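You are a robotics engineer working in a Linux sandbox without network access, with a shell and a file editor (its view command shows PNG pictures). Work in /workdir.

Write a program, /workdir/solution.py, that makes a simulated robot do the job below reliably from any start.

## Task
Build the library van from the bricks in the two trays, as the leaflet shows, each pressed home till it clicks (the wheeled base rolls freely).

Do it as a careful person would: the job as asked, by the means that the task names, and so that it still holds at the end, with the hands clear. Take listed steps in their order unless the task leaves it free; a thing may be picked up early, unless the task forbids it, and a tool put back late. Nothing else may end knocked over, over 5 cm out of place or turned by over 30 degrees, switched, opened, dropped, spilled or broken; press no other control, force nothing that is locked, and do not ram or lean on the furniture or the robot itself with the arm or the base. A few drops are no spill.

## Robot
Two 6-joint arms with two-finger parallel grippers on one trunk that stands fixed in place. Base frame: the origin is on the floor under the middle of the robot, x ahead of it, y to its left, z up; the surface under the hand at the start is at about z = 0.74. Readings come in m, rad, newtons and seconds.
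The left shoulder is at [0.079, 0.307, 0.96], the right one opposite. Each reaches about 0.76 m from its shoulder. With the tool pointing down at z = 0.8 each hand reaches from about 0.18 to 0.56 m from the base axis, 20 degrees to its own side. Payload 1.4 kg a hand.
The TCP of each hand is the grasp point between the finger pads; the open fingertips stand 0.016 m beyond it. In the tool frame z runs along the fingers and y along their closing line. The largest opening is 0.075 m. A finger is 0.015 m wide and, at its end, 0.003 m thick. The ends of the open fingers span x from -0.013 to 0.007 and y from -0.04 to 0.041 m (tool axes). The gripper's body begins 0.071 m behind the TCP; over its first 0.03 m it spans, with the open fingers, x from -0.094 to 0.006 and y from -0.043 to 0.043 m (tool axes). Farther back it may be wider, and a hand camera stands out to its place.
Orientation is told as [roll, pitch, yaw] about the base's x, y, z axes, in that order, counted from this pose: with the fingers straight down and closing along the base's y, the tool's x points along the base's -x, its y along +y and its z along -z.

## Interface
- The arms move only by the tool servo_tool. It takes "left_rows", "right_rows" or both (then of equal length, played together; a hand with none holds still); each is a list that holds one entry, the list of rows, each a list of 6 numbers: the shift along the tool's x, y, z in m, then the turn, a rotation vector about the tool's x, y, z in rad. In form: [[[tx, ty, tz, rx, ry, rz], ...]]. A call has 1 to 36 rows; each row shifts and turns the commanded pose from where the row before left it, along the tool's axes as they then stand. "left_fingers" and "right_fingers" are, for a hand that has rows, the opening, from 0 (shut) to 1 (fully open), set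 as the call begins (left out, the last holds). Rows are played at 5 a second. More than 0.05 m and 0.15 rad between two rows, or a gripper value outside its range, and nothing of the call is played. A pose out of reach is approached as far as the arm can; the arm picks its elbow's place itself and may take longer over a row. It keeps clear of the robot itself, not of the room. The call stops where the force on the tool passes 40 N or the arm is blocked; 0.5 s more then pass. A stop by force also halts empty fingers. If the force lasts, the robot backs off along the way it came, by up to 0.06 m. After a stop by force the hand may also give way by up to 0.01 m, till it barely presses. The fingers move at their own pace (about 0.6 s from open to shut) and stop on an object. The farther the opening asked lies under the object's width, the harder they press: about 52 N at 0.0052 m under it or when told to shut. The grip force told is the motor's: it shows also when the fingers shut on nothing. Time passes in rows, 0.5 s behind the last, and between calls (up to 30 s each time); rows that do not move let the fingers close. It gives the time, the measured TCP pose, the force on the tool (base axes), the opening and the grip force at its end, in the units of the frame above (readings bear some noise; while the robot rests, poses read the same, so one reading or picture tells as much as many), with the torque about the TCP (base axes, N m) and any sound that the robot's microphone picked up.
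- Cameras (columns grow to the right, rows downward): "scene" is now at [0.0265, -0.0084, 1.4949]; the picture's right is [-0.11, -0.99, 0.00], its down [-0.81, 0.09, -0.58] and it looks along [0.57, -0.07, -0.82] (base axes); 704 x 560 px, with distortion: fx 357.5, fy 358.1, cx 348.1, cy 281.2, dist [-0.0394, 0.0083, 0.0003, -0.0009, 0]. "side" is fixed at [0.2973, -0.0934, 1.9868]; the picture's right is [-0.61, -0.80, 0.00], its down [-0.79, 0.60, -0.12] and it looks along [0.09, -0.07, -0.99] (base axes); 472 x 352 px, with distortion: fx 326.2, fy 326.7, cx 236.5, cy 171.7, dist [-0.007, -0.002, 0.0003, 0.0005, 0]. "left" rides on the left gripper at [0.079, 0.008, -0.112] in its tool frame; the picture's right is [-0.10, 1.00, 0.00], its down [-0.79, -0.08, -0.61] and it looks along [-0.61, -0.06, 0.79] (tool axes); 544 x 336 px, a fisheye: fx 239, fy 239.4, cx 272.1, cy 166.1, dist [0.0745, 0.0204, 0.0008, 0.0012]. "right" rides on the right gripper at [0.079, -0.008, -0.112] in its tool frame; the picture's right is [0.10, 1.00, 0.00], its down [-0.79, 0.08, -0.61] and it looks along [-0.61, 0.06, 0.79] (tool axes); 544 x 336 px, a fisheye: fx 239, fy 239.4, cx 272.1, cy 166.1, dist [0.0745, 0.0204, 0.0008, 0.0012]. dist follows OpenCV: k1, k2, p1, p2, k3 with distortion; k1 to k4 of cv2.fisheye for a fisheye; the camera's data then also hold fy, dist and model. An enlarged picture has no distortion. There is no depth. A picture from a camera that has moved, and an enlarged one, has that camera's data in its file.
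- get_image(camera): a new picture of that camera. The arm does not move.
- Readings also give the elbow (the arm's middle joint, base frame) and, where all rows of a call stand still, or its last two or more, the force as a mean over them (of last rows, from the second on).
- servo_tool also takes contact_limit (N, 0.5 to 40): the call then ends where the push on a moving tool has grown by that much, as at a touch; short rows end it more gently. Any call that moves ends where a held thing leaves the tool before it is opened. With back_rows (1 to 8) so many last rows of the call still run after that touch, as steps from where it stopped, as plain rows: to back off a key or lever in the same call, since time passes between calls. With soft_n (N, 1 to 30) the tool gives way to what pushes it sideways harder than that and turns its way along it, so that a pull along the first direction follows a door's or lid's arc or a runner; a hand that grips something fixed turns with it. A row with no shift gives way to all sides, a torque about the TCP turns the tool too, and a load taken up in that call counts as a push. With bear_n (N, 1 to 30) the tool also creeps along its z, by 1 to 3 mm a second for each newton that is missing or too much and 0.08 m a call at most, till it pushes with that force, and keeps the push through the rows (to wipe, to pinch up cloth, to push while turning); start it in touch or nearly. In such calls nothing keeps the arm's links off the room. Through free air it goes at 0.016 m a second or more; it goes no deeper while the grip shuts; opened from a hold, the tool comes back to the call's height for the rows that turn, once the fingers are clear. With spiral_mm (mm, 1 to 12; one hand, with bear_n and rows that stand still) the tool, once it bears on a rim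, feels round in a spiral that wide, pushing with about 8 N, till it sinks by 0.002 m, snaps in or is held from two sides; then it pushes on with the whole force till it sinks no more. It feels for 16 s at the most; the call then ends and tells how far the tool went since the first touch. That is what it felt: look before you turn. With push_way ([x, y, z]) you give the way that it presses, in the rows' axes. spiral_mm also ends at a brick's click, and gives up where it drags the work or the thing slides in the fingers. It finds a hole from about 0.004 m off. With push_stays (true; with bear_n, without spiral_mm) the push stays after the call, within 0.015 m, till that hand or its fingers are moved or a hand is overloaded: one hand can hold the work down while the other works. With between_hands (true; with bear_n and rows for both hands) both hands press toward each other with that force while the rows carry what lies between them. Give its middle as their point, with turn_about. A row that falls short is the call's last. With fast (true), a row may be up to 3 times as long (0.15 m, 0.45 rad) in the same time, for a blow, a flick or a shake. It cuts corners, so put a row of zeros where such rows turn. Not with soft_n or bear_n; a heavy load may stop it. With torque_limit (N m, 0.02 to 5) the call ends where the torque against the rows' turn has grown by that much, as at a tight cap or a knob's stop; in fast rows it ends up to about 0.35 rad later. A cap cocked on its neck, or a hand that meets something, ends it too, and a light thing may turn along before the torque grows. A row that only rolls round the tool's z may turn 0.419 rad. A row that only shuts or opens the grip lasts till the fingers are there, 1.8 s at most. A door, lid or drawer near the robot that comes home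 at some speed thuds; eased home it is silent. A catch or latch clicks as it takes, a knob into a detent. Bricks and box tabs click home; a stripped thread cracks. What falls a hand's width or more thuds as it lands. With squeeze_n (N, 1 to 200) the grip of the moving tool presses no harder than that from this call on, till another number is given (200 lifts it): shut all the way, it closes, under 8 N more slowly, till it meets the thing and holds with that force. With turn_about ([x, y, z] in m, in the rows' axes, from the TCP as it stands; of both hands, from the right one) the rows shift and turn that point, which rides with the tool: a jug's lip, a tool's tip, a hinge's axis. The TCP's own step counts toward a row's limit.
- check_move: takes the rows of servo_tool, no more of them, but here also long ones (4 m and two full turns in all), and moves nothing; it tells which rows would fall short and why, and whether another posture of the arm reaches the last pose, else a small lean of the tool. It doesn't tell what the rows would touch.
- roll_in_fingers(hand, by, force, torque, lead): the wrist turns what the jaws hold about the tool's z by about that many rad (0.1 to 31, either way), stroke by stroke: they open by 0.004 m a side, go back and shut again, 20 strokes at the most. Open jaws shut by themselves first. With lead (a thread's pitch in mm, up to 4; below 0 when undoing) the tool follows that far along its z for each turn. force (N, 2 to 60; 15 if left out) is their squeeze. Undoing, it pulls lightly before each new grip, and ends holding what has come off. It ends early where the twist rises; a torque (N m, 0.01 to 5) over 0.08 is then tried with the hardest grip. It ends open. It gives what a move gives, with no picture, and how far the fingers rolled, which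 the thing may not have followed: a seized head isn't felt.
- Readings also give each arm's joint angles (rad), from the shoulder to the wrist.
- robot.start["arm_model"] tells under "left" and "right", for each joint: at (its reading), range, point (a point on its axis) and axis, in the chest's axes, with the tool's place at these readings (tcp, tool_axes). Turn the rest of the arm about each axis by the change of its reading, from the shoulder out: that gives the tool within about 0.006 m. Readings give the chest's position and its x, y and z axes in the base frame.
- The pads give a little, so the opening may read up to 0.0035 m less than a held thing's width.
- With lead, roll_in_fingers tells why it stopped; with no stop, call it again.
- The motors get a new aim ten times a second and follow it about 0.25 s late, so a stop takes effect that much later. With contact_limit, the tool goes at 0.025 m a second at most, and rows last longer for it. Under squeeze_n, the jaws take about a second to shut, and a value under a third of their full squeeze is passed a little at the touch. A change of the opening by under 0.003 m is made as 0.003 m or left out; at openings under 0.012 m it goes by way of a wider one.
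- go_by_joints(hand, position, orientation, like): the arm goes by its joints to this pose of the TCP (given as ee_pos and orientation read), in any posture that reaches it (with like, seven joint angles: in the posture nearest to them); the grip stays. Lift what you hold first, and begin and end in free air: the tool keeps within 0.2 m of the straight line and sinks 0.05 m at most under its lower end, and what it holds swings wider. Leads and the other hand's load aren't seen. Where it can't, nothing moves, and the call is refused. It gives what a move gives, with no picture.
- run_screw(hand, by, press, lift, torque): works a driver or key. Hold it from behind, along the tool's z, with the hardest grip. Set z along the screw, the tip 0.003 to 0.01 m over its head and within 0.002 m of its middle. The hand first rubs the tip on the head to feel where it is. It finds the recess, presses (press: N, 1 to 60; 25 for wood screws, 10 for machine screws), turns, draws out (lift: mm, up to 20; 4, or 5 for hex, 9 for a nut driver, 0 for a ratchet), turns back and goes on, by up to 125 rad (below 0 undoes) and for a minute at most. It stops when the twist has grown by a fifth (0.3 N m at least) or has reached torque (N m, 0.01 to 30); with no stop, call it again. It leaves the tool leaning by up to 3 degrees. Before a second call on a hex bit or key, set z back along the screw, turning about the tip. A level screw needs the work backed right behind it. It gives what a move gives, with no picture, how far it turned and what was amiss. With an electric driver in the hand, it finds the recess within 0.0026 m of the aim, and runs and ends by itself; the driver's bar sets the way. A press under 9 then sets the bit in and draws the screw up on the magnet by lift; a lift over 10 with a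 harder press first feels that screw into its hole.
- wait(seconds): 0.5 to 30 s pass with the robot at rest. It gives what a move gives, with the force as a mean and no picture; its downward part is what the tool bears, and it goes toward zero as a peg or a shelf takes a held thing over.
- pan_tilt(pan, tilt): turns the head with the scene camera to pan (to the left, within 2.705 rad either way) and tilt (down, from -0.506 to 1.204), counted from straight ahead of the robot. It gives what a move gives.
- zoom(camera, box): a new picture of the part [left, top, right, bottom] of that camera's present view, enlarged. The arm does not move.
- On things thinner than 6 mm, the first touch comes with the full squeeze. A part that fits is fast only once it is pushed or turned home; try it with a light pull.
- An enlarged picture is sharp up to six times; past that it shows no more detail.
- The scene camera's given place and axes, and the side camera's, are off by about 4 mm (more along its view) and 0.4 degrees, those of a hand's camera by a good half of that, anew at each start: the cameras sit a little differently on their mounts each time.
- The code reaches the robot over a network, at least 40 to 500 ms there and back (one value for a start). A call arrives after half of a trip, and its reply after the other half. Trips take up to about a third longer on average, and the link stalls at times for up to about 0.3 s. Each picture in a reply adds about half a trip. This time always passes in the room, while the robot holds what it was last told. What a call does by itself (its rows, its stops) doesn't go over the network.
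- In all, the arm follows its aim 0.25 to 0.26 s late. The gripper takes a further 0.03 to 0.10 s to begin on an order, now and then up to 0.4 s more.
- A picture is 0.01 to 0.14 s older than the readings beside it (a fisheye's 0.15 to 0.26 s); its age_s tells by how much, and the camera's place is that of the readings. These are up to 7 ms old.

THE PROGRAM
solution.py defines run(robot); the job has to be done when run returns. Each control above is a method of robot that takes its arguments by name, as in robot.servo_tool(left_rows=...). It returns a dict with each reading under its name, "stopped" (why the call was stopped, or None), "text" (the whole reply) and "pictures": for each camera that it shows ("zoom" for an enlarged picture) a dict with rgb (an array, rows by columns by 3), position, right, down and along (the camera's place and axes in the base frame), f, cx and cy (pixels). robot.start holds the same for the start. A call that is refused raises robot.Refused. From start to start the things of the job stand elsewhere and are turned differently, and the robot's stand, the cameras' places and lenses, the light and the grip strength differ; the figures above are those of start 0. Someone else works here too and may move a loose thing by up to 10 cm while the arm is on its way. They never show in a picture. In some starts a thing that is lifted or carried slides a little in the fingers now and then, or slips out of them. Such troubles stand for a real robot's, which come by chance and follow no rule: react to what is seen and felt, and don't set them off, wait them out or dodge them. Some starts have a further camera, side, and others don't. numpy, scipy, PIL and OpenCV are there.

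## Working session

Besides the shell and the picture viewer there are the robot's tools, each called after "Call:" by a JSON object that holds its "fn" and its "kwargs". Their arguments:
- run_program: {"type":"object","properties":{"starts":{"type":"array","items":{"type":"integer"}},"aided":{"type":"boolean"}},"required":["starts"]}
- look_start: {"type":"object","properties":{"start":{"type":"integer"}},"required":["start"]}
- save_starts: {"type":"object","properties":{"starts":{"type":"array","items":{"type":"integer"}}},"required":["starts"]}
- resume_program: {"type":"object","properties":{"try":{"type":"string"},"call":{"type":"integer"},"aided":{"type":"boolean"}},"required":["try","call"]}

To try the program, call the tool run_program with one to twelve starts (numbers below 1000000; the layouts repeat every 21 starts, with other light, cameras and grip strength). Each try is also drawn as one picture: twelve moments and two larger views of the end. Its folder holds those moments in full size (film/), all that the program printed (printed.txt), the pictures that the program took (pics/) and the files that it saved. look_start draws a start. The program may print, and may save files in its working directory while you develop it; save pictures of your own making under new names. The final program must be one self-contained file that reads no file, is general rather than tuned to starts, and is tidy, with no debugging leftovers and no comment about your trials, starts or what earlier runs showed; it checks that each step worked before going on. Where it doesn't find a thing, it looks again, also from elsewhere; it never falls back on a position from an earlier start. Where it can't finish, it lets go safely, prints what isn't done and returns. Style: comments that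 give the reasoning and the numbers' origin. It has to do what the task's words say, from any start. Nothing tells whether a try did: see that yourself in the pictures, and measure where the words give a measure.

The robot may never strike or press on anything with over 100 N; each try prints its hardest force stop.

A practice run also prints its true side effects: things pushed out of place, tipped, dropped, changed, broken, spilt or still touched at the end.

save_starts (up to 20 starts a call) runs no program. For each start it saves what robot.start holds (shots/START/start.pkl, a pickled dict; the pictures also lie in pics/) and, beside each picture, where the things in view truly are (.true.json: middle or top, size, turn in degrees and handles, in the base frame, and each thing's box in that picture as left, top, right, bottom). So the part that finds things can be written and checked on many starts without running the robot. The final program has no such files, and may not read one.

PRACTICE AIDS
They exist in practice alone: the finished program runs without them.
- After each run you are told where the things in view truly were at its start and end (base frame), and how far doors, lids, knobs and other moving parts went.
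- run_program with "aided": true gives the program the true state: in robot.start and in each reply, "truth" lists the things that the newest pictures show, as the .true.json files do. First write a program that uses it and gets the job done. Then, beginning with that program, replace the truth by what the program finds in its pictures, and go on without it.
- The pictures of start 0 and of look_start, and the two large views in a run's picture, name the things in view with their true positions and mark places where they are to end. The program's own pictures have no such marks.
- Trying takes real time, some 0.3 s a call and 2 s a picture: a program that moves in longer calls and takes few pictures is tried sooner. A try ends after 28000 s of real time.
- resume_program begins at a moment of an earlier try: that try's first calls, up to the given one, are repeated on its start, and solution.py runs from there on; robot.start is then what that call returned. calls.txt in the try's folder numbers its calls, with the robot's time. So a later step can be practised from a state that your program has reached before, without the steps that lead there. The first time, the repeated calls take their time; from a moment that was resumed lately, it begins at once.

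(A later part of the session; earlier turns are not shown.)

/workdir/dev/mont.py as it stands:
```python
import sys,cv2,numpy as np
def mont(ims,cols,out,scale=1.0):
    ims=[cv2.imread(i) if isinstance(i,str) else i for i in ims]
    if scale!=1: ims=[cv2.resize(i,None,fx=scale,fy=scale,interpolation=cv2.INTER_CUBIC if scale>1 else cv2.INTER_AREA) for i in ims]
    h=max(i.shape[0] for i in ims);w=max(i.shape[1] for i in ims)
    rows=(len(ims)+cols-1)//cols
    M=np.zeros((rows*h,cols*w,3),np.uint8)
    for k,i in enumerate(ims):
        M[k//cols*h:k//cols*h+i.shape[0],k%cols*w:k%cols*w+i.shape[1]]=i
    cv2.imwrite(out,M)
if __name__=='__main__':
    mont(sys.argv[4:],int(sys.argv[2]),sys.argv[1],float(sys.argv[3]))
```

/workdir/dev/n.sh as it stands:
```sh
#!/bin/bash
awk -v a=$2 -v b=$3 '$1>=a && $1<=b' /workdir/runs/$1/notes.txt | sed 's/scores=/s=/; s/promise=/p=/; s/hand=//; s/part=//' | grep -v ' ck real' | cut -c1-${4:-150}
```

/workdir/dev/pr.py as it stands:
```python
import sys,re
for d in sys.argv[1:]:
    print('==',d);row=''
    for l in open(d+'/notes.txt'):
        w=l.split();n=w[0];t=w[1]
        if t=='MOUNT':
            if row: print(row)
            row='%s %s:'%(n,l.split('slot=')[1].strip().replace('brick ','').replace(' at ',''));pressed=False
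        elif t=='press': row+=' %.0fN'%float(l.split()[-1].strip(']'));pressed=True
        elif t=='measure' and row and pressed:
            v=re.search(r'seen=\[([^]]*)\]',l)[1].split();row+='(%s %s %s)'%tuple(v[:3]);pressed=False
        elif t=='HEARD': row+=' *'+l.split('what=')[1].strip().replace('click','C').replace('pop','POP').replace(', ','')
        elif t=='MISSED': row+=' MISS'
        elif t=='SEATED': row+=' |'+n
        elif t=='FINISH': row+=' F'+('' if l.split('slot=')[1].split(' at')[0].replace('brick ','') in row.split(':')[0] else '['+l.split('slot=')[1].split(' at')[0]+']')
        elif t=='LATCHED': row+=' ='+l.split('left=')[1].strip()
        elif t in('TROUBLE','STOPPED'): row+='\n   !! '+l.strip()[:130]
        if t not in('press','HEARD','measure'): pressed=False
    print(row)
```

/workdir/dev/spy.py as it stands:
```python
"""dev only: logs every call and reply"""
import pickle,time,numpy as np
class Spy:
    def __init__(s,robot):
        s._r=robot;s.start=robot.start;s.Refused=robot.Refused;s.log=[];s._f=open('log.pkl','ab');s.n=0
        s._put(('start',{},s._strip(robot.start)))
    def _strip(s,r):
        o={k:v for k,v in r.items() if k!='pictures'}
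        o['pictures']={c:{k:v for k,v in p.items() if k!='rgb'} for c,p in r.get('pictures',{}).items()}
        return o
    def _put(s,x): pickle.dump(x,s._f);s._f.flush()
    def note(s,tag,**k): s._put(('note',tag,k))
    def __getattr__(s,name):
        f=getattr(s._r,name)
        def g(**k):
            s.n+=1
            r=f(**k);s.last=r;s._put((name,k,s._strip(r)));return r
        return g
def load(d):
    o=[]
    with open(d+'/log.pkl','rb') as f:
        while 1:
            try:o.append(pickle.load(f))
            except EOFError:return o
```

```bash
cd /workdir && dev/n.sh 032_start94 243 290 | grep -v travel; dev/n.sh 032_start90 248 296 | grep -v travel; dev/n.sh 032_start94 484 496;  dev/n.sh 032_start90 1268 1290
```

```text
243 locate left black base score=0.534 miss=[0.1 0.2 0.6 0.1 0.2 0.0]
243 LATCHED left=0
243 PULL left teal slope 2x4 beyond=0.008 tilt=40
245 locate left teal slope 2x4 score=0.63 miss=[-4.0 -7.2 -0.9 -0.6 -0.7 -1.3]
247 locate left teal slope 2x4 score=0.603 miss=[3.4 5.7 -1.3 0.1 0.2 0.7]
251   on it miss=[-7.4 0.7 -0.7 0.0 -1.7 -0.1] force=[8 -3.7 0.6]
252   pulled miss=[2.4 0.4 -3.0 0.0 -0.0 -0.1] force=[-1.6 1.5 -1.1]
255 locate left teal slope 2x4 score=0.569 miss=[5.8 -5.4 -1.4 0.0 0.2 0.2]
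255 PULL left teal slope 2x4 beyond=0.008 tilt=40
257 locate left teal slope 2x4 score=0.617 miss=[0.9 0.3 1.4 -0.1 -0.2 -0.1]
259 locate left teal slope 2x4 score=0.579 miss=[0.9 0.9 0.5 0.1 -0.1 0.1]
263   on it miss=[-4.9 -0.9 -2.0 0.1 -1.1 -0.0] force=[-2.5 1 1.6]
264   pulled miss=[2.5 -1.1 -2.6 0.1 -0.5 -0.0] force=[-0.3 0.2 0.2]
267 locate left teal slope 2x4 score=0.57 miss=[10.9 -11.0 -2.7 0.3 0.2 1.9]
267 PULL left teal slope 2x4 beyond=0.008 tilt=40
269 locate left teal slope 2x4 score=0.637 miss=[1.8 2.6 0.6 -0.1 -0.1 0.2]
271 locate left teal slope 2x4 score=0.613 miss=[-0.9 -2.4 1.7 -0.0 -0.0 -0.2]
275   on it miss=[-3.2 -0.1 1.2 0.1 -0.7 0.1] force=[4.3 -2.4 0.7]
276   pulled miss=[-0.9 -0.3 -2.0 0.1 -0.7 0.1] force=[1.2 -0.2 -1.2]
279 locate left teal slope 2x4 score=0.638 miss=[-19.4 17.9 -1.3 0.0 -0.1 0.9]
279 PICK left teal slope 2x4 cost=1.5 reach=0.588
281 locate left teal slope 2x4 score=0.535 miss=[0.4 0.5 1.1 0.1 0.5 0.5]
283 locate left teal slope 2x4 score=0.517 miss=[-1.5 -2.3 1.1 -0.1 -0.1 -0.3]
283   above miss=[-5.4 -1.2 -27.8 0.7 -0.4 -0.6] room=5.7
285 locate left teal slope 2x4 score=0.514 miss=[-0.0 1.6 -1.3 0.1 0.4 0.2]
285   above miss=[-1.0 -2.8 -27.4 0.3 -0.5 -0.2] room=5.7
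287 locate left teal slope 2x4 score=0.527 miss=[0.7 -0.3 1.1 -0.2 -0.0 0.1]
287   above miss=[1.0 0.9 -26.2 -0.2 0.3 0.2] room=5.7
288   at grip miss=[1.4 -0.0 -0.3 0.1 0.5 0.2] force=[0 0 0.3]
289   shut miss=[1.4 -0.0 -0.3 0.1 0.5 0.2] force=[1.7 -1.1 -0.8] opening=0.0628
248 locate left black base score=0.482 miss=[-0.8 1.1 0.0 0.2 0.3 -0.0]
248 LATCHED left=0
248 PULL left teal brick 2x4 beyond=0.008 tilt=48
250 locate left teal brick 2x4 score=0.555 miss=[-5.8 0.7 -0.5 0.4 -0.2 -0.7]
252 locate left teal brick 2x4 score=0.528 miss=[5.1 -2.5 -0.8 -0.0 0.0 0.4]
256   on it miss=[-4.5 -0.5 -1.1 -0.1 -0.8 -0.0] force=[-1.5 0.5 0.9]
257   pulled miss=[0.2 0.6 -3.3 0.1 -0.5 0.1] force=[1.5 -0.4 0.4]
260 locate left teal brick 2x4 score=0.555 miss=[14.5 17.9 -1.2 0.1 -0.1 4.3]
260 PICK left teal brick 2x4 cost=5.07 reach=0.638
262 locate left teal brick 2x4 score=0.493 miss=[-1.6 3.0 -0.5 0.5 -0.2 0.0]
264 locate left teal brick 2x4 score=0.461 miss=[-3.9 -6.5 2.7 -0.5 0.3 -2.8]
264   above miss=[6.8 -6.6 -29.1 -1.6 0.5 -2.3] room=7
266 locate left teal brick 2x4 score=0.444 miss=[2.2 -0.4 -0.4 -0.0 -0.1 0.2]
266   above miss=[2.9 -2.3 -24.3 0.3 0.4 -0.0] room=7
268 locate left teal brick 2x4 score=0.451 miss=[-1.3 0.7 -0.3 0.1 -0.0 -0.1]
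268   above miss=[2.6 -0.4 -26.5 0.2 0.4 -0.4] room=7
270 locate left teal brick 2x4 score=0.43 miss=[1.9 -0.1 0.4 0.1 -0.1 0.4]
270   above miss=[0.2 -0.9 -24.1 0.1 -0.1 0.3] room=7
271   at grip miss=[0.8 -0.8 -0.6 0.1 0.2 0.2] force=[4.4 -0.9 0]
272   shut miss=[1.8 -0.7 0.5 0.1 0.1 0.3] force=[0.4 -1.3 -0.7] opening=0.0315
274 hold score=0.31 miss=[-4.9 1.1 -0.7 0.5 -1.9 -0.0] opening=0.0315 hold=[8.6 0.0 19.5 166.4 -0.0 -68.8]
274 PUT left teal brick 2x4 at=[351.0 360.0 740.0 0.0 0.0 120.0]
276 hold score=0.464 miss=[-0.3 -1.4 1.0 -0.5 2.0 2.1] opening=0.0313 hold=[5.6 -1.1 23.4 -164.8 0.3 71.3]
277   down miss=[-0.9 3.1 1.6 -0.4 -0.5 0.3] force=[-0.2 0.4 1]
280 locate left teal brick 2x4 score=0.443 miss=[-0.7 1.2 -0.7 0.2 -0.0 -0.5]
280 PICK left teal brick 2x4 cost=0.15 reach=0.3
282 locate left teal brick 2x4 score=0.631 miss=[-0.1 -1.2 0.5 -0.3 0.1 0.2]
284 locate left teal brick 2x4 score=0.582 miss=[-0.0 -0.5 -0.4 -0.0 0.0 0.0]
284   above miss=[0.6 -1.3 -27.1 0.2 0.1 -0.1] room=5.7
286 locate left teal brick 2x4 score=0.567 miss=[0.1 0.2 0.0 0.1 0.0 -0.0]
286   above miss=[-0.7 -1.6 -26.6 -0.0 -0.2 -0.0] room=5.7
288 locate left teal brick 2x4 score=0.57 miss=[0.0 0.1 -0.1 0.0 -0.0 0.0]
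288   above miss=[-0.6 -1.1 -27.0 0.2 -0.4 0.0] room=5.7
289   at grip miss=[-1.5 -1.6 0.3 0.1 -0.3 0.0] force=[1.5 0.1 1.2]
290   shut miss=[-0.7 -1.3 0.6 0.1 -0.2 0.0] force=[1.3 -0.4 0.6] opening=0.0625
292 hold score=0.5 miss=[0.1 0.3 -0.6 -0.2 -0.1 -0.0] opening=0.0625 hold=[0.1 -0.0 25.6 -127.2 -127.2 0.2]
292 MOUNT slot=teal brick 2x4 at (1, 0)
293 STOPPED why=stopped in row 6 (left hand): the held thing left the tool; the commanded pose is now the measured one
293 TROUBLE what=the left arm was stopped: stopped in row 6 (left hand): the held thing left the tool; the commanded pose is now the measured one
484   press n=19.8 force=[-2 1.4 21.9]
485 measure seen=[-0.5 -3.3 1.6 1.5 0.8 -0.9] s=[0.271 0.392] van=[-0.6 -0.8 -1.1 -0.1 -0.0 0.0] force=[-2 1.4 21.9]
488 measure seen=[-0.5 -3.7 1.3 1.8 0.8 -0.9] s=[0.254 0.383] van=[-0.8 1.1 1.6 0.2 0.0 -0.0] force=[0.5 0.3 2.1]
490 measure seen=[1.3 -2.6 5.0 1.9 0.2 -0.9] s=[0.29 0.386] van=[-0.5 0.1 0.5 0.1 0.1 -0.0] force=[1.8 0.2 -0.2]
490 MISSED spot=[0.0546 -2.08]
491 locate left black base score=0.422 miss=[-0.1 -0.0 -0.1 0.0 0.1 -0.0]
492 measure seen=[1.3 -2.4 5.2 2.0 0.2 -0.9] s=[0.285 0.388] van=[0.1 0.0 0.1 -0.0 -0.1 0.0] force=[1.8 0.2 -0.2]
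492   land at at=[0.7 -2.4 3.8 2.0 0.4 -0.9] p=0.00922
494 locate left black base score=0.445 miss=[0.1 0.0 -0.8 0.1 0.1 -0.0]
494 TROUBLE what=the yellow brick 1x2 has slid too far in the fingers
495 PUT left yellow brick 1x2 at=[445.0 345.0 746.0 0.0 0.0 165.0]
495 travel left route=1 room=19.7
1268 measure seen=[-2.0 -0.3 7.1 0.2 1.1 -0.3] s=[0.45 0.596] van=[0.2 -0.0 -0.2 0.0 -0.0 -0.0] force=[1.1 -0.9 0.8]
1268   land at at=[-0.9 -0.0 3.8 0.3 0.6 -0.3] p=0.0151
1270 measure seen=[-2.4 -1.0 6.9 -0.0 1.1 -0.3] s=[0.439 0.595] van=[-0.4 0.2 0.1 0.0 0.1 0.0] force=[0.3 -0.2 -0.6]
1270   land at at=[-1.3 -0.8 3.8 0.1 0.7 -0.3] p=0.000703
1272 measure seen=[-2.6 -0.7 6.9 0.0 1.2 -0.3] s=[0.445 0.607] van=[0.1 0.2 -0.0 0.0 -0.0 -0.0] force=[1 0.3 0.8]
1272   land at at=[-1.5 -0.4 3.8 0.1 0.8 -0.3] p=0.000279
1274 measure seen=[-0.9 -0.1 7.2 0.1 0.8 -0.3] s=[0.449 0.586] van=[0.0 0.1 -0.1 0.0 0.1 0.0] force=[-0.1 -0.8 -0.6]
1274   land at at=[0.3 0.2 3.8 0.2 0.3 -0.3] p=0.292
1276 measure seen=[-0.2 -0.3 7.1 0.0 0.7 -0.3] s=[0.453 0.596] van=[0.2 -0.4 0.0 -0.1 -0.1 -0.0] force=[0.7 0 -0.1]
1276   land at at=[0.9 -0.0 3.8 0.2 0.2 -0.3] p=0.00837
1278 measure seen=[-1.8 -0.6 7.0 0.1 1.0 -0.3] s=[0.445 0.607] van=[0.2 -0.2 -0.0 -0.0 -0.1 0.0] force=[-0.3 -0.2 -0.4]
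1278   land at at=[-0.7 -0.3 3.8 0.2 0.6 -0.3] p=0.0674
1280 measure seen=[-1.0 -0.4 7.0 0.1 0.9 -0.3] s=[0.455 0.587] van=[-0.1 0.3 0.0 0.0 0.1 -0.0] force=[-1.2 0.6 -0.6]
1280   land at at=[0.1 -0.2 3.8 0.2 0.4 -0.3] p=0.928
1282 HEARD what=click
1282 STOPPED why=stopped in row 9 (left hand): the force on the tool passed its limit at 40 N (the readings are from after the stop); the commanded po
1282   press n=27 force=[-1 0.4 3.7]
1283 measure seen=[-0.1 -0.1 0.2 -0.1 0.1 -0.3] s=[0.499 0.582] van=[-0.1 -0.1 -0.1 0.0 0.1 0.1] force=[-1 0.4 3.7]
1286 measure seen=[-0.1 -0.1 0.1 -0.1 0.1 -0.2] s=[0.501 0.582] van=[0.0 0.1 0.0 0.0 -0.0 -0.0] force=[-0.5 0.9 3.7]
1286 SEATED spot=[0.118 -0.203] view=[-0.00154 1]
1289 locate left black base score=0.602 miss=[-2.4 0.0 -0.8 0.1 -0.1 -0.2]
1289 LATCHED left=0
1289 PICK left yellow slope 2x2 cost=0.15 reach=0.4
1289 travel left route=3 room=21.3
```

```bash
cd /workdir && python dev/pr.py runs/032_start94 | sed -n 6,9p | cut -c1-300; dev/n.sh 032_start94 420 484 135 | grep -vE "travel|land at" | head -50; python dev/pr.py runs/032_start{84,89,90,91,93,96,97,99,101,102} | grep -E "==|MISS" | cut -c1-200
```

```text
356 red 1x2(-2.5, 0): *C 10N(-0.0 0.6 -0.6) |379 =0
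393 yellow 1x2(-1.5, 0): 11N(-0.4 -3.3 2.3) 14N(-0.4 -2.8 3.1) 20N(0.3 -3.4 1.9) MISS 11N(-0.8 -2.2 2.4) 15N(-0.7 -1.9 2.8) 22N(-0.7 -2.2 2.5) MISS 11N(-0.3 -2.3 2.5) 15N(-0.3 -2.8 2.0) 22N(-0.5 -3.3 1.6) MISS
   !! 494 TROUBLE what=the yellow brick 1x2 has slid too far in the fingers
522 yellow 1x2(-1.5, 0): *C 9N(-0.0 -0.8 -1.1) |556 =0
420 measure seen=[0.7 -1.1 8.7 0.2 -0.8 -0.6] s=[0.37 0.376] van=[-0.2 0.4 -0.1 0.1 -0.0 -0.0] force=[-1 0.5 -1.2]
422 measure seen=[2.4 -1.2 8.8 0.4 -1.3 -0.6] s=[0.316 0.381] van=[-0.7 0.0 0.1 -0.0 0.0 -0.0] force=[0.1 -0.3 -0.8]
422 NEIGHBOUR gaps=[0.656 0.628 0.677]
424   press n=9 force=[-3.4 2.3 11.4]
425 measure seen=[-0.4 -3.3 2.3 0.6 -0.2 -0.6] s=[0.297 0.402] van=[-2.6 -1.4 -1.4 -0.2 -0.1 0.0] force=[-3.4 2.3 11.4]
426   press n=13.5 force=[-2.6 1.3 14.2]
427 measure seen=[-0.4 -2.8 3.1 0.6 0.0 -0.6] s=[0.346 0.402] van=[0.1 -0.6 -0.6 -0.0 -0.1 0.0] force=[-2.6 1.3 14.2]
428   press n=19.8 force=[-0.5 0.2 20.1]
429 measure seen=[0.3 -3.4 1.9 7.3 -1.4 -0.4] s=[0.303 0.403] van=[-2.2 -0.4 -0.1 -0.1 -0.0 -0.0] force=[-0.5 0.2 20.1]
432 measure seen=[0.3 -3.3 2.0 7.5 -1.4 -0.4] s=[0.296 0.404] van=[-0.7 0.7 0.4 0.1 0.1 -0.0] force=[-0.9 -0.5 1.7]
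434 measure seen=[2.6 -3.7 6.6 7.6 -2.3 -0.3] s=[0.307 0.399] van=[0.1 0.5 0.4 -0.0 -0.0 -0.0] force=[-0.8 -0.9 0]
434 MISSED spot=[0.213 -1.08]
435 locate left black base score=0.429 miss=[-0.1 0.1 -0.1 0.1 0.1 0.0]
436 measure seen=[2.6 -3.7 6.6 7.7 -2.2 -0.3] s=[0.31 0.393] van=[0.1 -0.1 0.2 -0.1 -0.2 0.0] force=[-0.8 -0.9 0]
438 locate left black base score=0.455 miss=[-0.0 0.3 -0.2 0.2 0.2 -0.0]
440 measure seen=[-1.1 -3.4 31.6 -0.4 0.1 -0.8] s=[0.331 0.431] van=[-1.2 -0.2 1.2 -0.0 0.1 0.1] force=[-1.3 1.5 -0.8]
442 measure seen=[0.5 -3.6 8.5 -0.2 -0.3 -0.8] s=[0.318 0.381] van=[0.1 -0.0 0.1 -0.1 -0.1 0.0] force=[0.5 -0.3 0.1]
444 measure seen=[1.5 -1.7 8.6 0.6 -0.5 -0.9] s=[0.346 0.374] van=[0.1 0.3 0.1 0.0 -0.1 0.0] force=[-0.4 -1.3 -0.3]
446 measure seen=[1.8 -1.8 8.6 0.7 -0.5 -0.9] s=[0.332 0.38] van=[-0.5 -0.3 -0.1 -0.0 0.1 0.0] force=[0.2 -0.4 -0.4]
448 measure seen=[1.7 -1.7 8.7 0.9 -0.5 -0.9] s=[0.345 0.376] van=[-0.4 0.1 0.1 -0.0 -0.0 0.0] force=[-0.2 0.2 -0.7]
450 measure seen=[1.6 -1.8 8.7 0.9 -0.6 -1.0] s=[0.328 0.381] van=[-0.1 0.1 -0.0 0.0 0.0 -0.0] force=[0.5 -0.3 -0.2]
452 measure seen=[1.8 -1.7 8.7 1.0 -0.6 -0.9] s=[0.34 0.376] van=[-0.0 0.3 -0.1 0.1 -0.1 -0.0] force=[2 -0.7 0.3]
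454 measure seen=[3.8 -2.0 8.6 0.9 -1.0 -0.9] s=[0.332 0.387] van=[-0.5 -0.7 0.1 -0.1 0.1 -0.0] force=[-1.2 0.6 -0.2]
456 measure seen=[3.5 -1.6 8.7 1.1 -0.9 -0.9] s=[0.328 0.379] van=[-0.1 0.4 0.1 0.1 -0.0 0.0] force=[-0.4 0 -1.4]
458 measure seen=[2.0 -1.6 8.8 1.2 -0.6 -0.9] s=[0.333 0.387] van=[-0.3 0.1 -0.1 -0.0 0.0 -0.0] force=[-1.3 0.2 0.7]
460   press n=9 force=[-3.1 2.2 10.8]
461 measure seen=[-0.8 -2.2 2.4 1.1 0.4 -0.9] s=[0.277 0.387] van=[-0.0 -0.3 -1.2 -0.1 -0.0 0.0] force=[-3.1 2.2 10.8]
462   press n=13.5 force=[-3.2 1.3 15]
463 measure seen=[-0.7 -1.9 2.8 1.0 0.5 -0.9] s=[0.273 0.394] van=[0.0 -0.8 -0.9 -0.1 0.0 -0.0] force=[-3.2 1.3 15]
464   press n=19.8 force=[-2.7 1.4 21.8]
465 measure seen=[-0.7 -2.2 2.5 1.0 0.6 -0.9] s=[0.264 0.382] van=[-0.0 -0.4 -0.6 -0.1 -0.0 0.0] force=[-2.7 1.4 21.8]
468 measure seen=[-0.4 -1.3 3.5 0.9 0.5 -0.8] s=[0.302 0.38] van=[0.0 1.7 1.9 0.3 -0.0 -0.0] force=[-2 0.5 1]
470 measure seen=[1.2 -1.6 6.8 0.9 -0.1 -0.8] s=[0.306 0.377] van=[-0.0 -0.2 -0.2 -0.0 0.1 -0.0] force=[0.9 -1.1 -0.5]
470 MISSED spot=[-0.143 -1.66]
471 locate left black base score=0.416 miss=[-0.1 -0.0 -0.1 0.0 0.1 -0.0]
472 measure seen=[1.2 -1.7 6.7 0.9 -0.1 -0.8] s=[0.32 0.374] van=[0.1 0.0 0.1 -0.0 -0.1 0.0] force=[0.9 -1.1 -0.5]
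474 measure seen=[1.2 -1.6 6.7 1.0 -0.0 -0.8] s=[0.327 0.37] van=[-0.4 -0.5 -0.3 -0.0 0.0 -0.0] force=[1.6 0.6 -0.7]
476 measure seen=[1.1 -1.7 6.8 1.4 -0.1 -0.9] s=[0.302 0.374] van=[-0.9 0.5 0.5 0.0 -0.1 0.0] force=[-0.8 0.6 0.3]
476 NEIGHBOUR gaps=[0.641 0.538 0.6]
478 measure seen=[1.4 -2.1 6.8 1.3 -0.1 -0.9] s=[0.297 0.377] van=[0.0 -0.1 -0.2 0.0 0.0 0.0] force=[0.2 0.2 -0.1]
480   press n=9 force=[-1.9 1.2 10.9]
481 measure seen=[-0.3 -2.3 2.5 1.3 0.5 -0.9] s=[0.278 0.386] van=[-0.0 0.0 -0.2 -0.0 -0.0 -0.0] force=[-1.9 1.2 10.9]
482   press n=13.5 force=[-2.4 1.6 15]
483 measure seen=[-0.3 -2.8 2.0 1.4 0.6 -0.9] s=[0.262 0.388] van=[0.1 -0.4 -0.7 -0.1 -0.1 0.0] force=[-2.4 1.6 15]
484   press n=19.8 force=[-2 1.4 21.9]
== runs/032_start84
== runs/032_start89
451 green 1x2(-2.5, 0): 10N(0.2 -0.2 3.1) 14N(0.2 -0.2 3.1) 21N(0.2 -0.2 3.1) MISS *C 9N(0.7 -0.0 -0.9) |496 =0
== runs/032_start90
186 teal 2x4(-2, -1): 28N(0.0 -1.5 3.9) MISS *C 27N(-0.1 0.0 -0.0) |245 =0
827 white window 1x2(1, 1.5): 12N(0.7 -0.3 4.6) MISS 10N(0.1 -0.4 4.5) MISS 12N(0.1 -0.4 4.2) *POP MISS 9N(0.2 0.3 0.2) |915 F *C 11N 23N 32N F[orange brick 1x2] *C 11N =0
== runs/032_start91
668 white window 1x2(1, -1.5): 12N(0.6 0.5 4.1) MISS 11N(0.4 0.4 4.4) MISS 11N(-0.1 0.5 4.3) MISS 11N(-0.1 0.5 4.4) MISS 13N(0.7 0.4 4.3) MISS 11N(0.3 -0.4 3.6) MISS 11N(0.8 0.2 4.3) MISS 11N(0.5 0.3 
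1228 orange round 1x1(1.5, -0.5): 6N(-1.0 -0.4 2.3) 9N(-0.9 -0.3 2.4) 14N(-0.9 -0.4 2.3) MISS 4N(-1.3 0.2 0.9) |1307 F *C 8N =0
== runs/032_start93
748 white window 1x2(1, -1.5): 12N(-0.1 -0.3 3.7) MISS *C 9N(-0.1 -0.2 0.1) |798 =0
== runs/032_start96
== runs/032_start97
716 white window 1x2(1, 1.5): 11N(0.4 0.6 4.0) MISS *C 10N(0.2 -0.2 -0.2) |771 =0
== runs/032_start99
427 green 1x2(-2.5, 0): 12N(0.0 0.1 3.4) MISS *C 10N(-0.7 0.0 -0.8) |466 =0
== runs/032_start101
== runs/032_start102
```

```bash
cd /workdir && python dev/pr.py runs/032_start91 | grep "^668"; dev/n.sh 032_start91 668 860 | grep -E "MISSED|SEATED"; dev/n.sh 032_start91 668 712 140 | grep -vE "travel|land at"|tail -14; d=runs/032_start94/fits; e=runs/032_start91/fits; ls $e | awk -F. '$1>690 && $1<712' | tr '\n' ' ';  python dev/mont.py /tmp/m.png 3 1.1 $d/0420.jpg $d/0425.jpg $d/0461.jpg $(ls $e/069*.jpg | tail -1) $(ls $e/070*.jpg | head -2)
```

```text
668 white window 1x2(1, -1.5): 12N(0.6 0.5 4.1) MISS 11N(0.4 0.4 4.4) MISS 11N(-0.1 0.5 4.3) MISS 11N(-0.1 0.5 4.4) MISS 13N(0.7 0.4 4.3) MISS 11N(0.3 -0.4 3.6) MISS 11N(0.8 0.2 4.3) MISS 11N(0.5 0.3 4.3) MISS 10N(0.5 0.5 4.2) MISS 10N(0.4 -0.4 0.2) |817 F *C 11N =0
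689 MISSED spot=[0.328 -0.0407]
701 MISSED spot=[0.381 -0.0874]
717 MISSED spot=[-0.313 0.117]
727 MISSED spot=[-0.0441 0.096]
741 MISSED spot=[0.773 0.045]
761 MISSED spot=[0.0802 -0.331]
779 MISSED spot=[0.979 0.0399]
791 MISSED spot=[-0.423 0.0338]
807 MISSED spot=[0.544 0.232]
817 SEATED spot=[0.608 -0.479] view=[-1 -0.0131]
691 measure seen=[0.9 4.1 10.6 1.0 0.3 1.1] s=[0.517 0.361] van=[0.1 0.3 0.0 0.2 0.0 -0.2] force=[2.2 0 1.3]
693 measure seen=[0.8 3.7 10.8 0.9 0.3 1.1] s=[0.515 0.372] van=[0.0 -0.2 -0.1 -0.0 -0.0 -0.0] force=[2.1 0 -0.5]
695   press n=9 force=[-1.3 -0.2 11.1]
696 measure seen=[0.4 0.4 4.4 -0.3 0.3 1.0] s=[0.525 0.337] van=[-0.6 -0.3 -1.3 -0.0 0.2 0.1] force=[-1.3 -0.2 11.1]
699 measure seen=[0.4 0.4 4.4 -0.3 0.4 1.1] s=[0.516 0.338] van=[-0.7 -0.2 0.8 -0.0 0.1 -0.0] force=[-0.5 -1 0.2]
701 measure seen=[0.7 2.1 7.4 0.2 0.6 1.2] s=[0.528 0.356] van=[0.2 0.8 0.8 0.2 -0.3 -0.1] force=[1 -0.2 0.7]
701 MISSED spot=[0.381 -0.0874]
702 locate right black base score=0.476 miss=[0.1 -0.4 -0.1 -0.3 -0.1 0.2]
703 measure seen=[0.7 2.1 7.4 0.2 0.5 1.2] s=[0.514 0.344] van=[-0.3 0.4 0.2 0.3 0.2 -0.2] force=[1 -0.2 0.7]
705 measure seen=[0.4 2.8 7.3 0.3 0.7 -0.1] s=[0.515 0.368] van=[-0.2 -0.8 0.1 -0.3 -0.0 0.2] force=[2.2 -0.1 -0.6]
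707 measure seen=[0.5 2.1 7.3 0.2 0.6 -0.1] s=[0.509 0.355] van=[-0.2 0.4 0.1 0.1 0.1 -0.1] force=[-0.6 -0.1 0.3]
709 measure seen=[-0.1 2.1 7.4 0.2 0.7 -0.2] s=[0.517 0.366] van=[0.1 -0.1 -0.0 -0.0 0.0 0.0] force=[2.7 0.1 0]
711   press n=9 force=[-1.8 -1.2 11]
712 measure seen=[-0.1 0.5 4.3 -0.3 1.0 -0.2] s=[0.518 0.375] van=[-0.9 -0.1 -1.5 -0.0 0.0 0.0] force=[-1.8 -1.2 11]
0691.jpg 0693.jpg 0696.jpg 0699.jpg 0701.jpg 0702.jpg 0703.jpg 0705.jpg 0707.jpg 0709.jpg 
```

View /tmp/m.png

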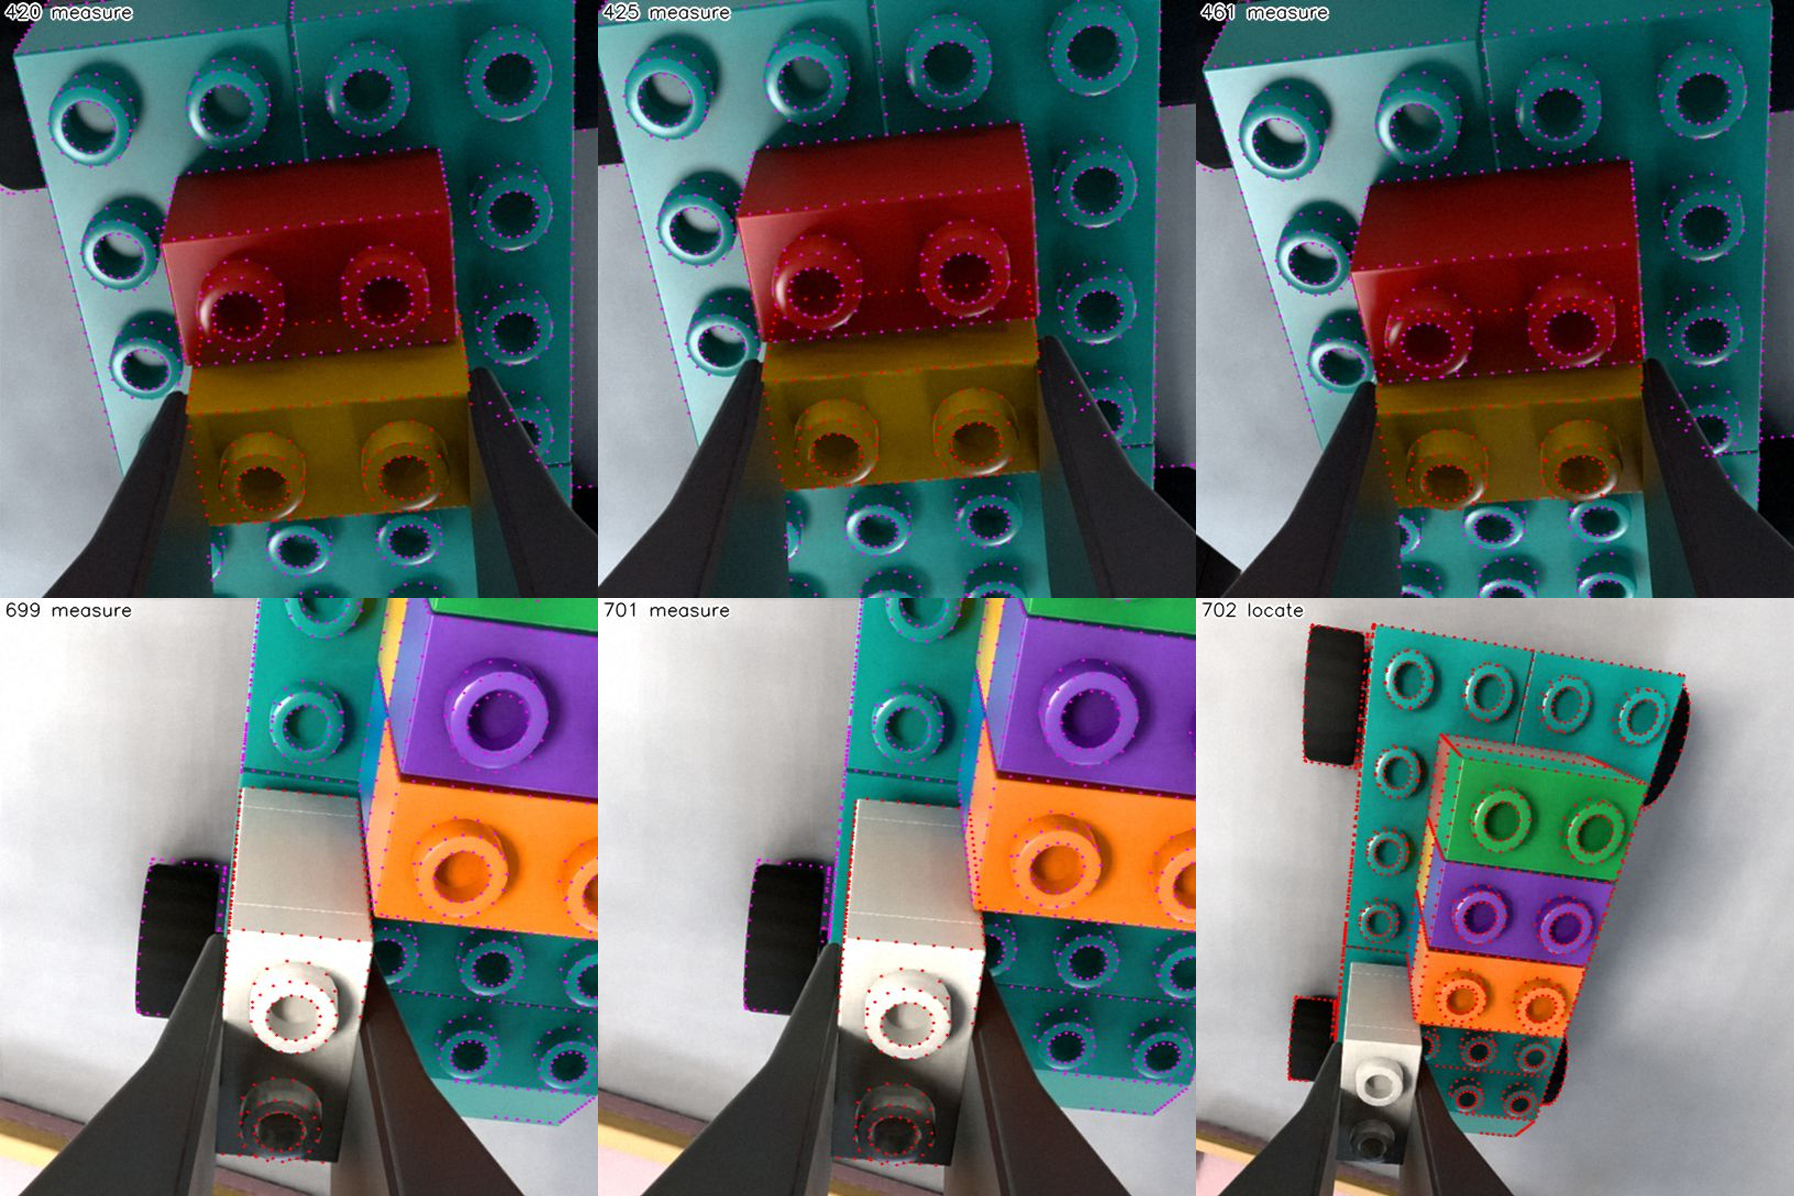

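```bash
cd /workdir && ls && ls dev && wc -l src/*.py && cat dev/ed.py && cat dev/go.py
```

```text
dev
pics
runs
shots
solution.py
src
start0
__pycache__
a10.py
a11.py
a12.py
a13.py
a2.py
a3.py
a4.py
a5.py
a6.py
a7.py
a8.py
a9.py
b3.png
b5.png
bias.py
build.py
c1.pkl
c1.py
c2.py
c3.pkl
c3.py
c4.py
c5.py
c6.py
c7.py
dry.py
e1.py
e10.py
e11.py
e12.py
e13.py
e14.py
e15.py
e16.py
e17.py
e18.py
e19.py
e2.py
e20.py
e21.py
e22.py
e23.py
e24.py
e25.py
e26.py
e27.py
e28.py
e3.py
e4.py
e5.py
e6.py
e7.py
e8.py
e9.py
ed.py
f1.py
f2.py
go.py
gox.py
h.py
header.txt
j1.py
j2.py
j3.py
k1.py
kin0.py
lib.py
m1.png
m2.png
mont.py
n.sh
p1.py
plot.py
pr.py
q1.py
r9.py
s1.py
s2.py
s3.py
slides.py
spy.py
src_v1
src_v2
src_v3
src_v4
src_v5
surveys
t1.py
t10.py
t11.py
t12.py
t2.py
t3.py
t4.py
t5.py
t6.py
t7.py
t8.py
t9.py
util.py
v1.py
v2.py
v3.py
v4.py
v5.py
v6.py
x1.py
    97 src/10_math.py
   292 src/20_shapes.py
    34 src/25_gripper.py
   228 src/30_vision.py
   377 src/35_survey.py
   225 src/40_arm.py
   160 src/45_hand.py
   131 src/50_plan.py
   255 src/60_work.py
   272 src/70_fetch.py
   378 src/80_mount.py
   172 src/90_run.py
  2621 total
def sub(p,*pairs):
    p='/workdir/src/'+p;s=open(p).read()
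    for a,b in zip(pairs[::2],pairs[1::2]):
        assert s.count(a)==1,(p,a,s.count(a))
        s=s.replace(a,b)
    open(p,'w').write(s)
def between(p,start,end,new):
    p='/workdir/src/'+p;s=open(p).read()
    assert s.count(start)==1,(p,start,s.count(start))
    i=s.index(start);j=len(s) if end is None else s.index(end,i+1)
    open(p,'w').write(s[:i]+new+s[j:])
import sys
# usage: go.py stop_after [try call start]
stop=sys.argv[1]
body="Job(robot)" if len(sys.argv)<3 else f"restore(robot,'/workdir/runs/{sys.argv[2]}/ck/{int(sys.argv[3]):04d}.pkl',{sys.argv[2].split('start')[1]})"
open('/workdir/solution.py','w').write(f'''import os;os.environ["OMP_NUM_THREADS"]=os.environ["OPENBLAS_NUM_THREADS"]="1"
import sys; sys.path.insert(0,'/workdir/dev')
from lib import *
from spy import Spy
def run(robot):
    cv2.setNumThreads(1)
    robot=Spy(robot);SPY[0]=robot;STOP_AFTER[0]={stop}
    try: {body}.work()
    except Enough: pass
''')
```

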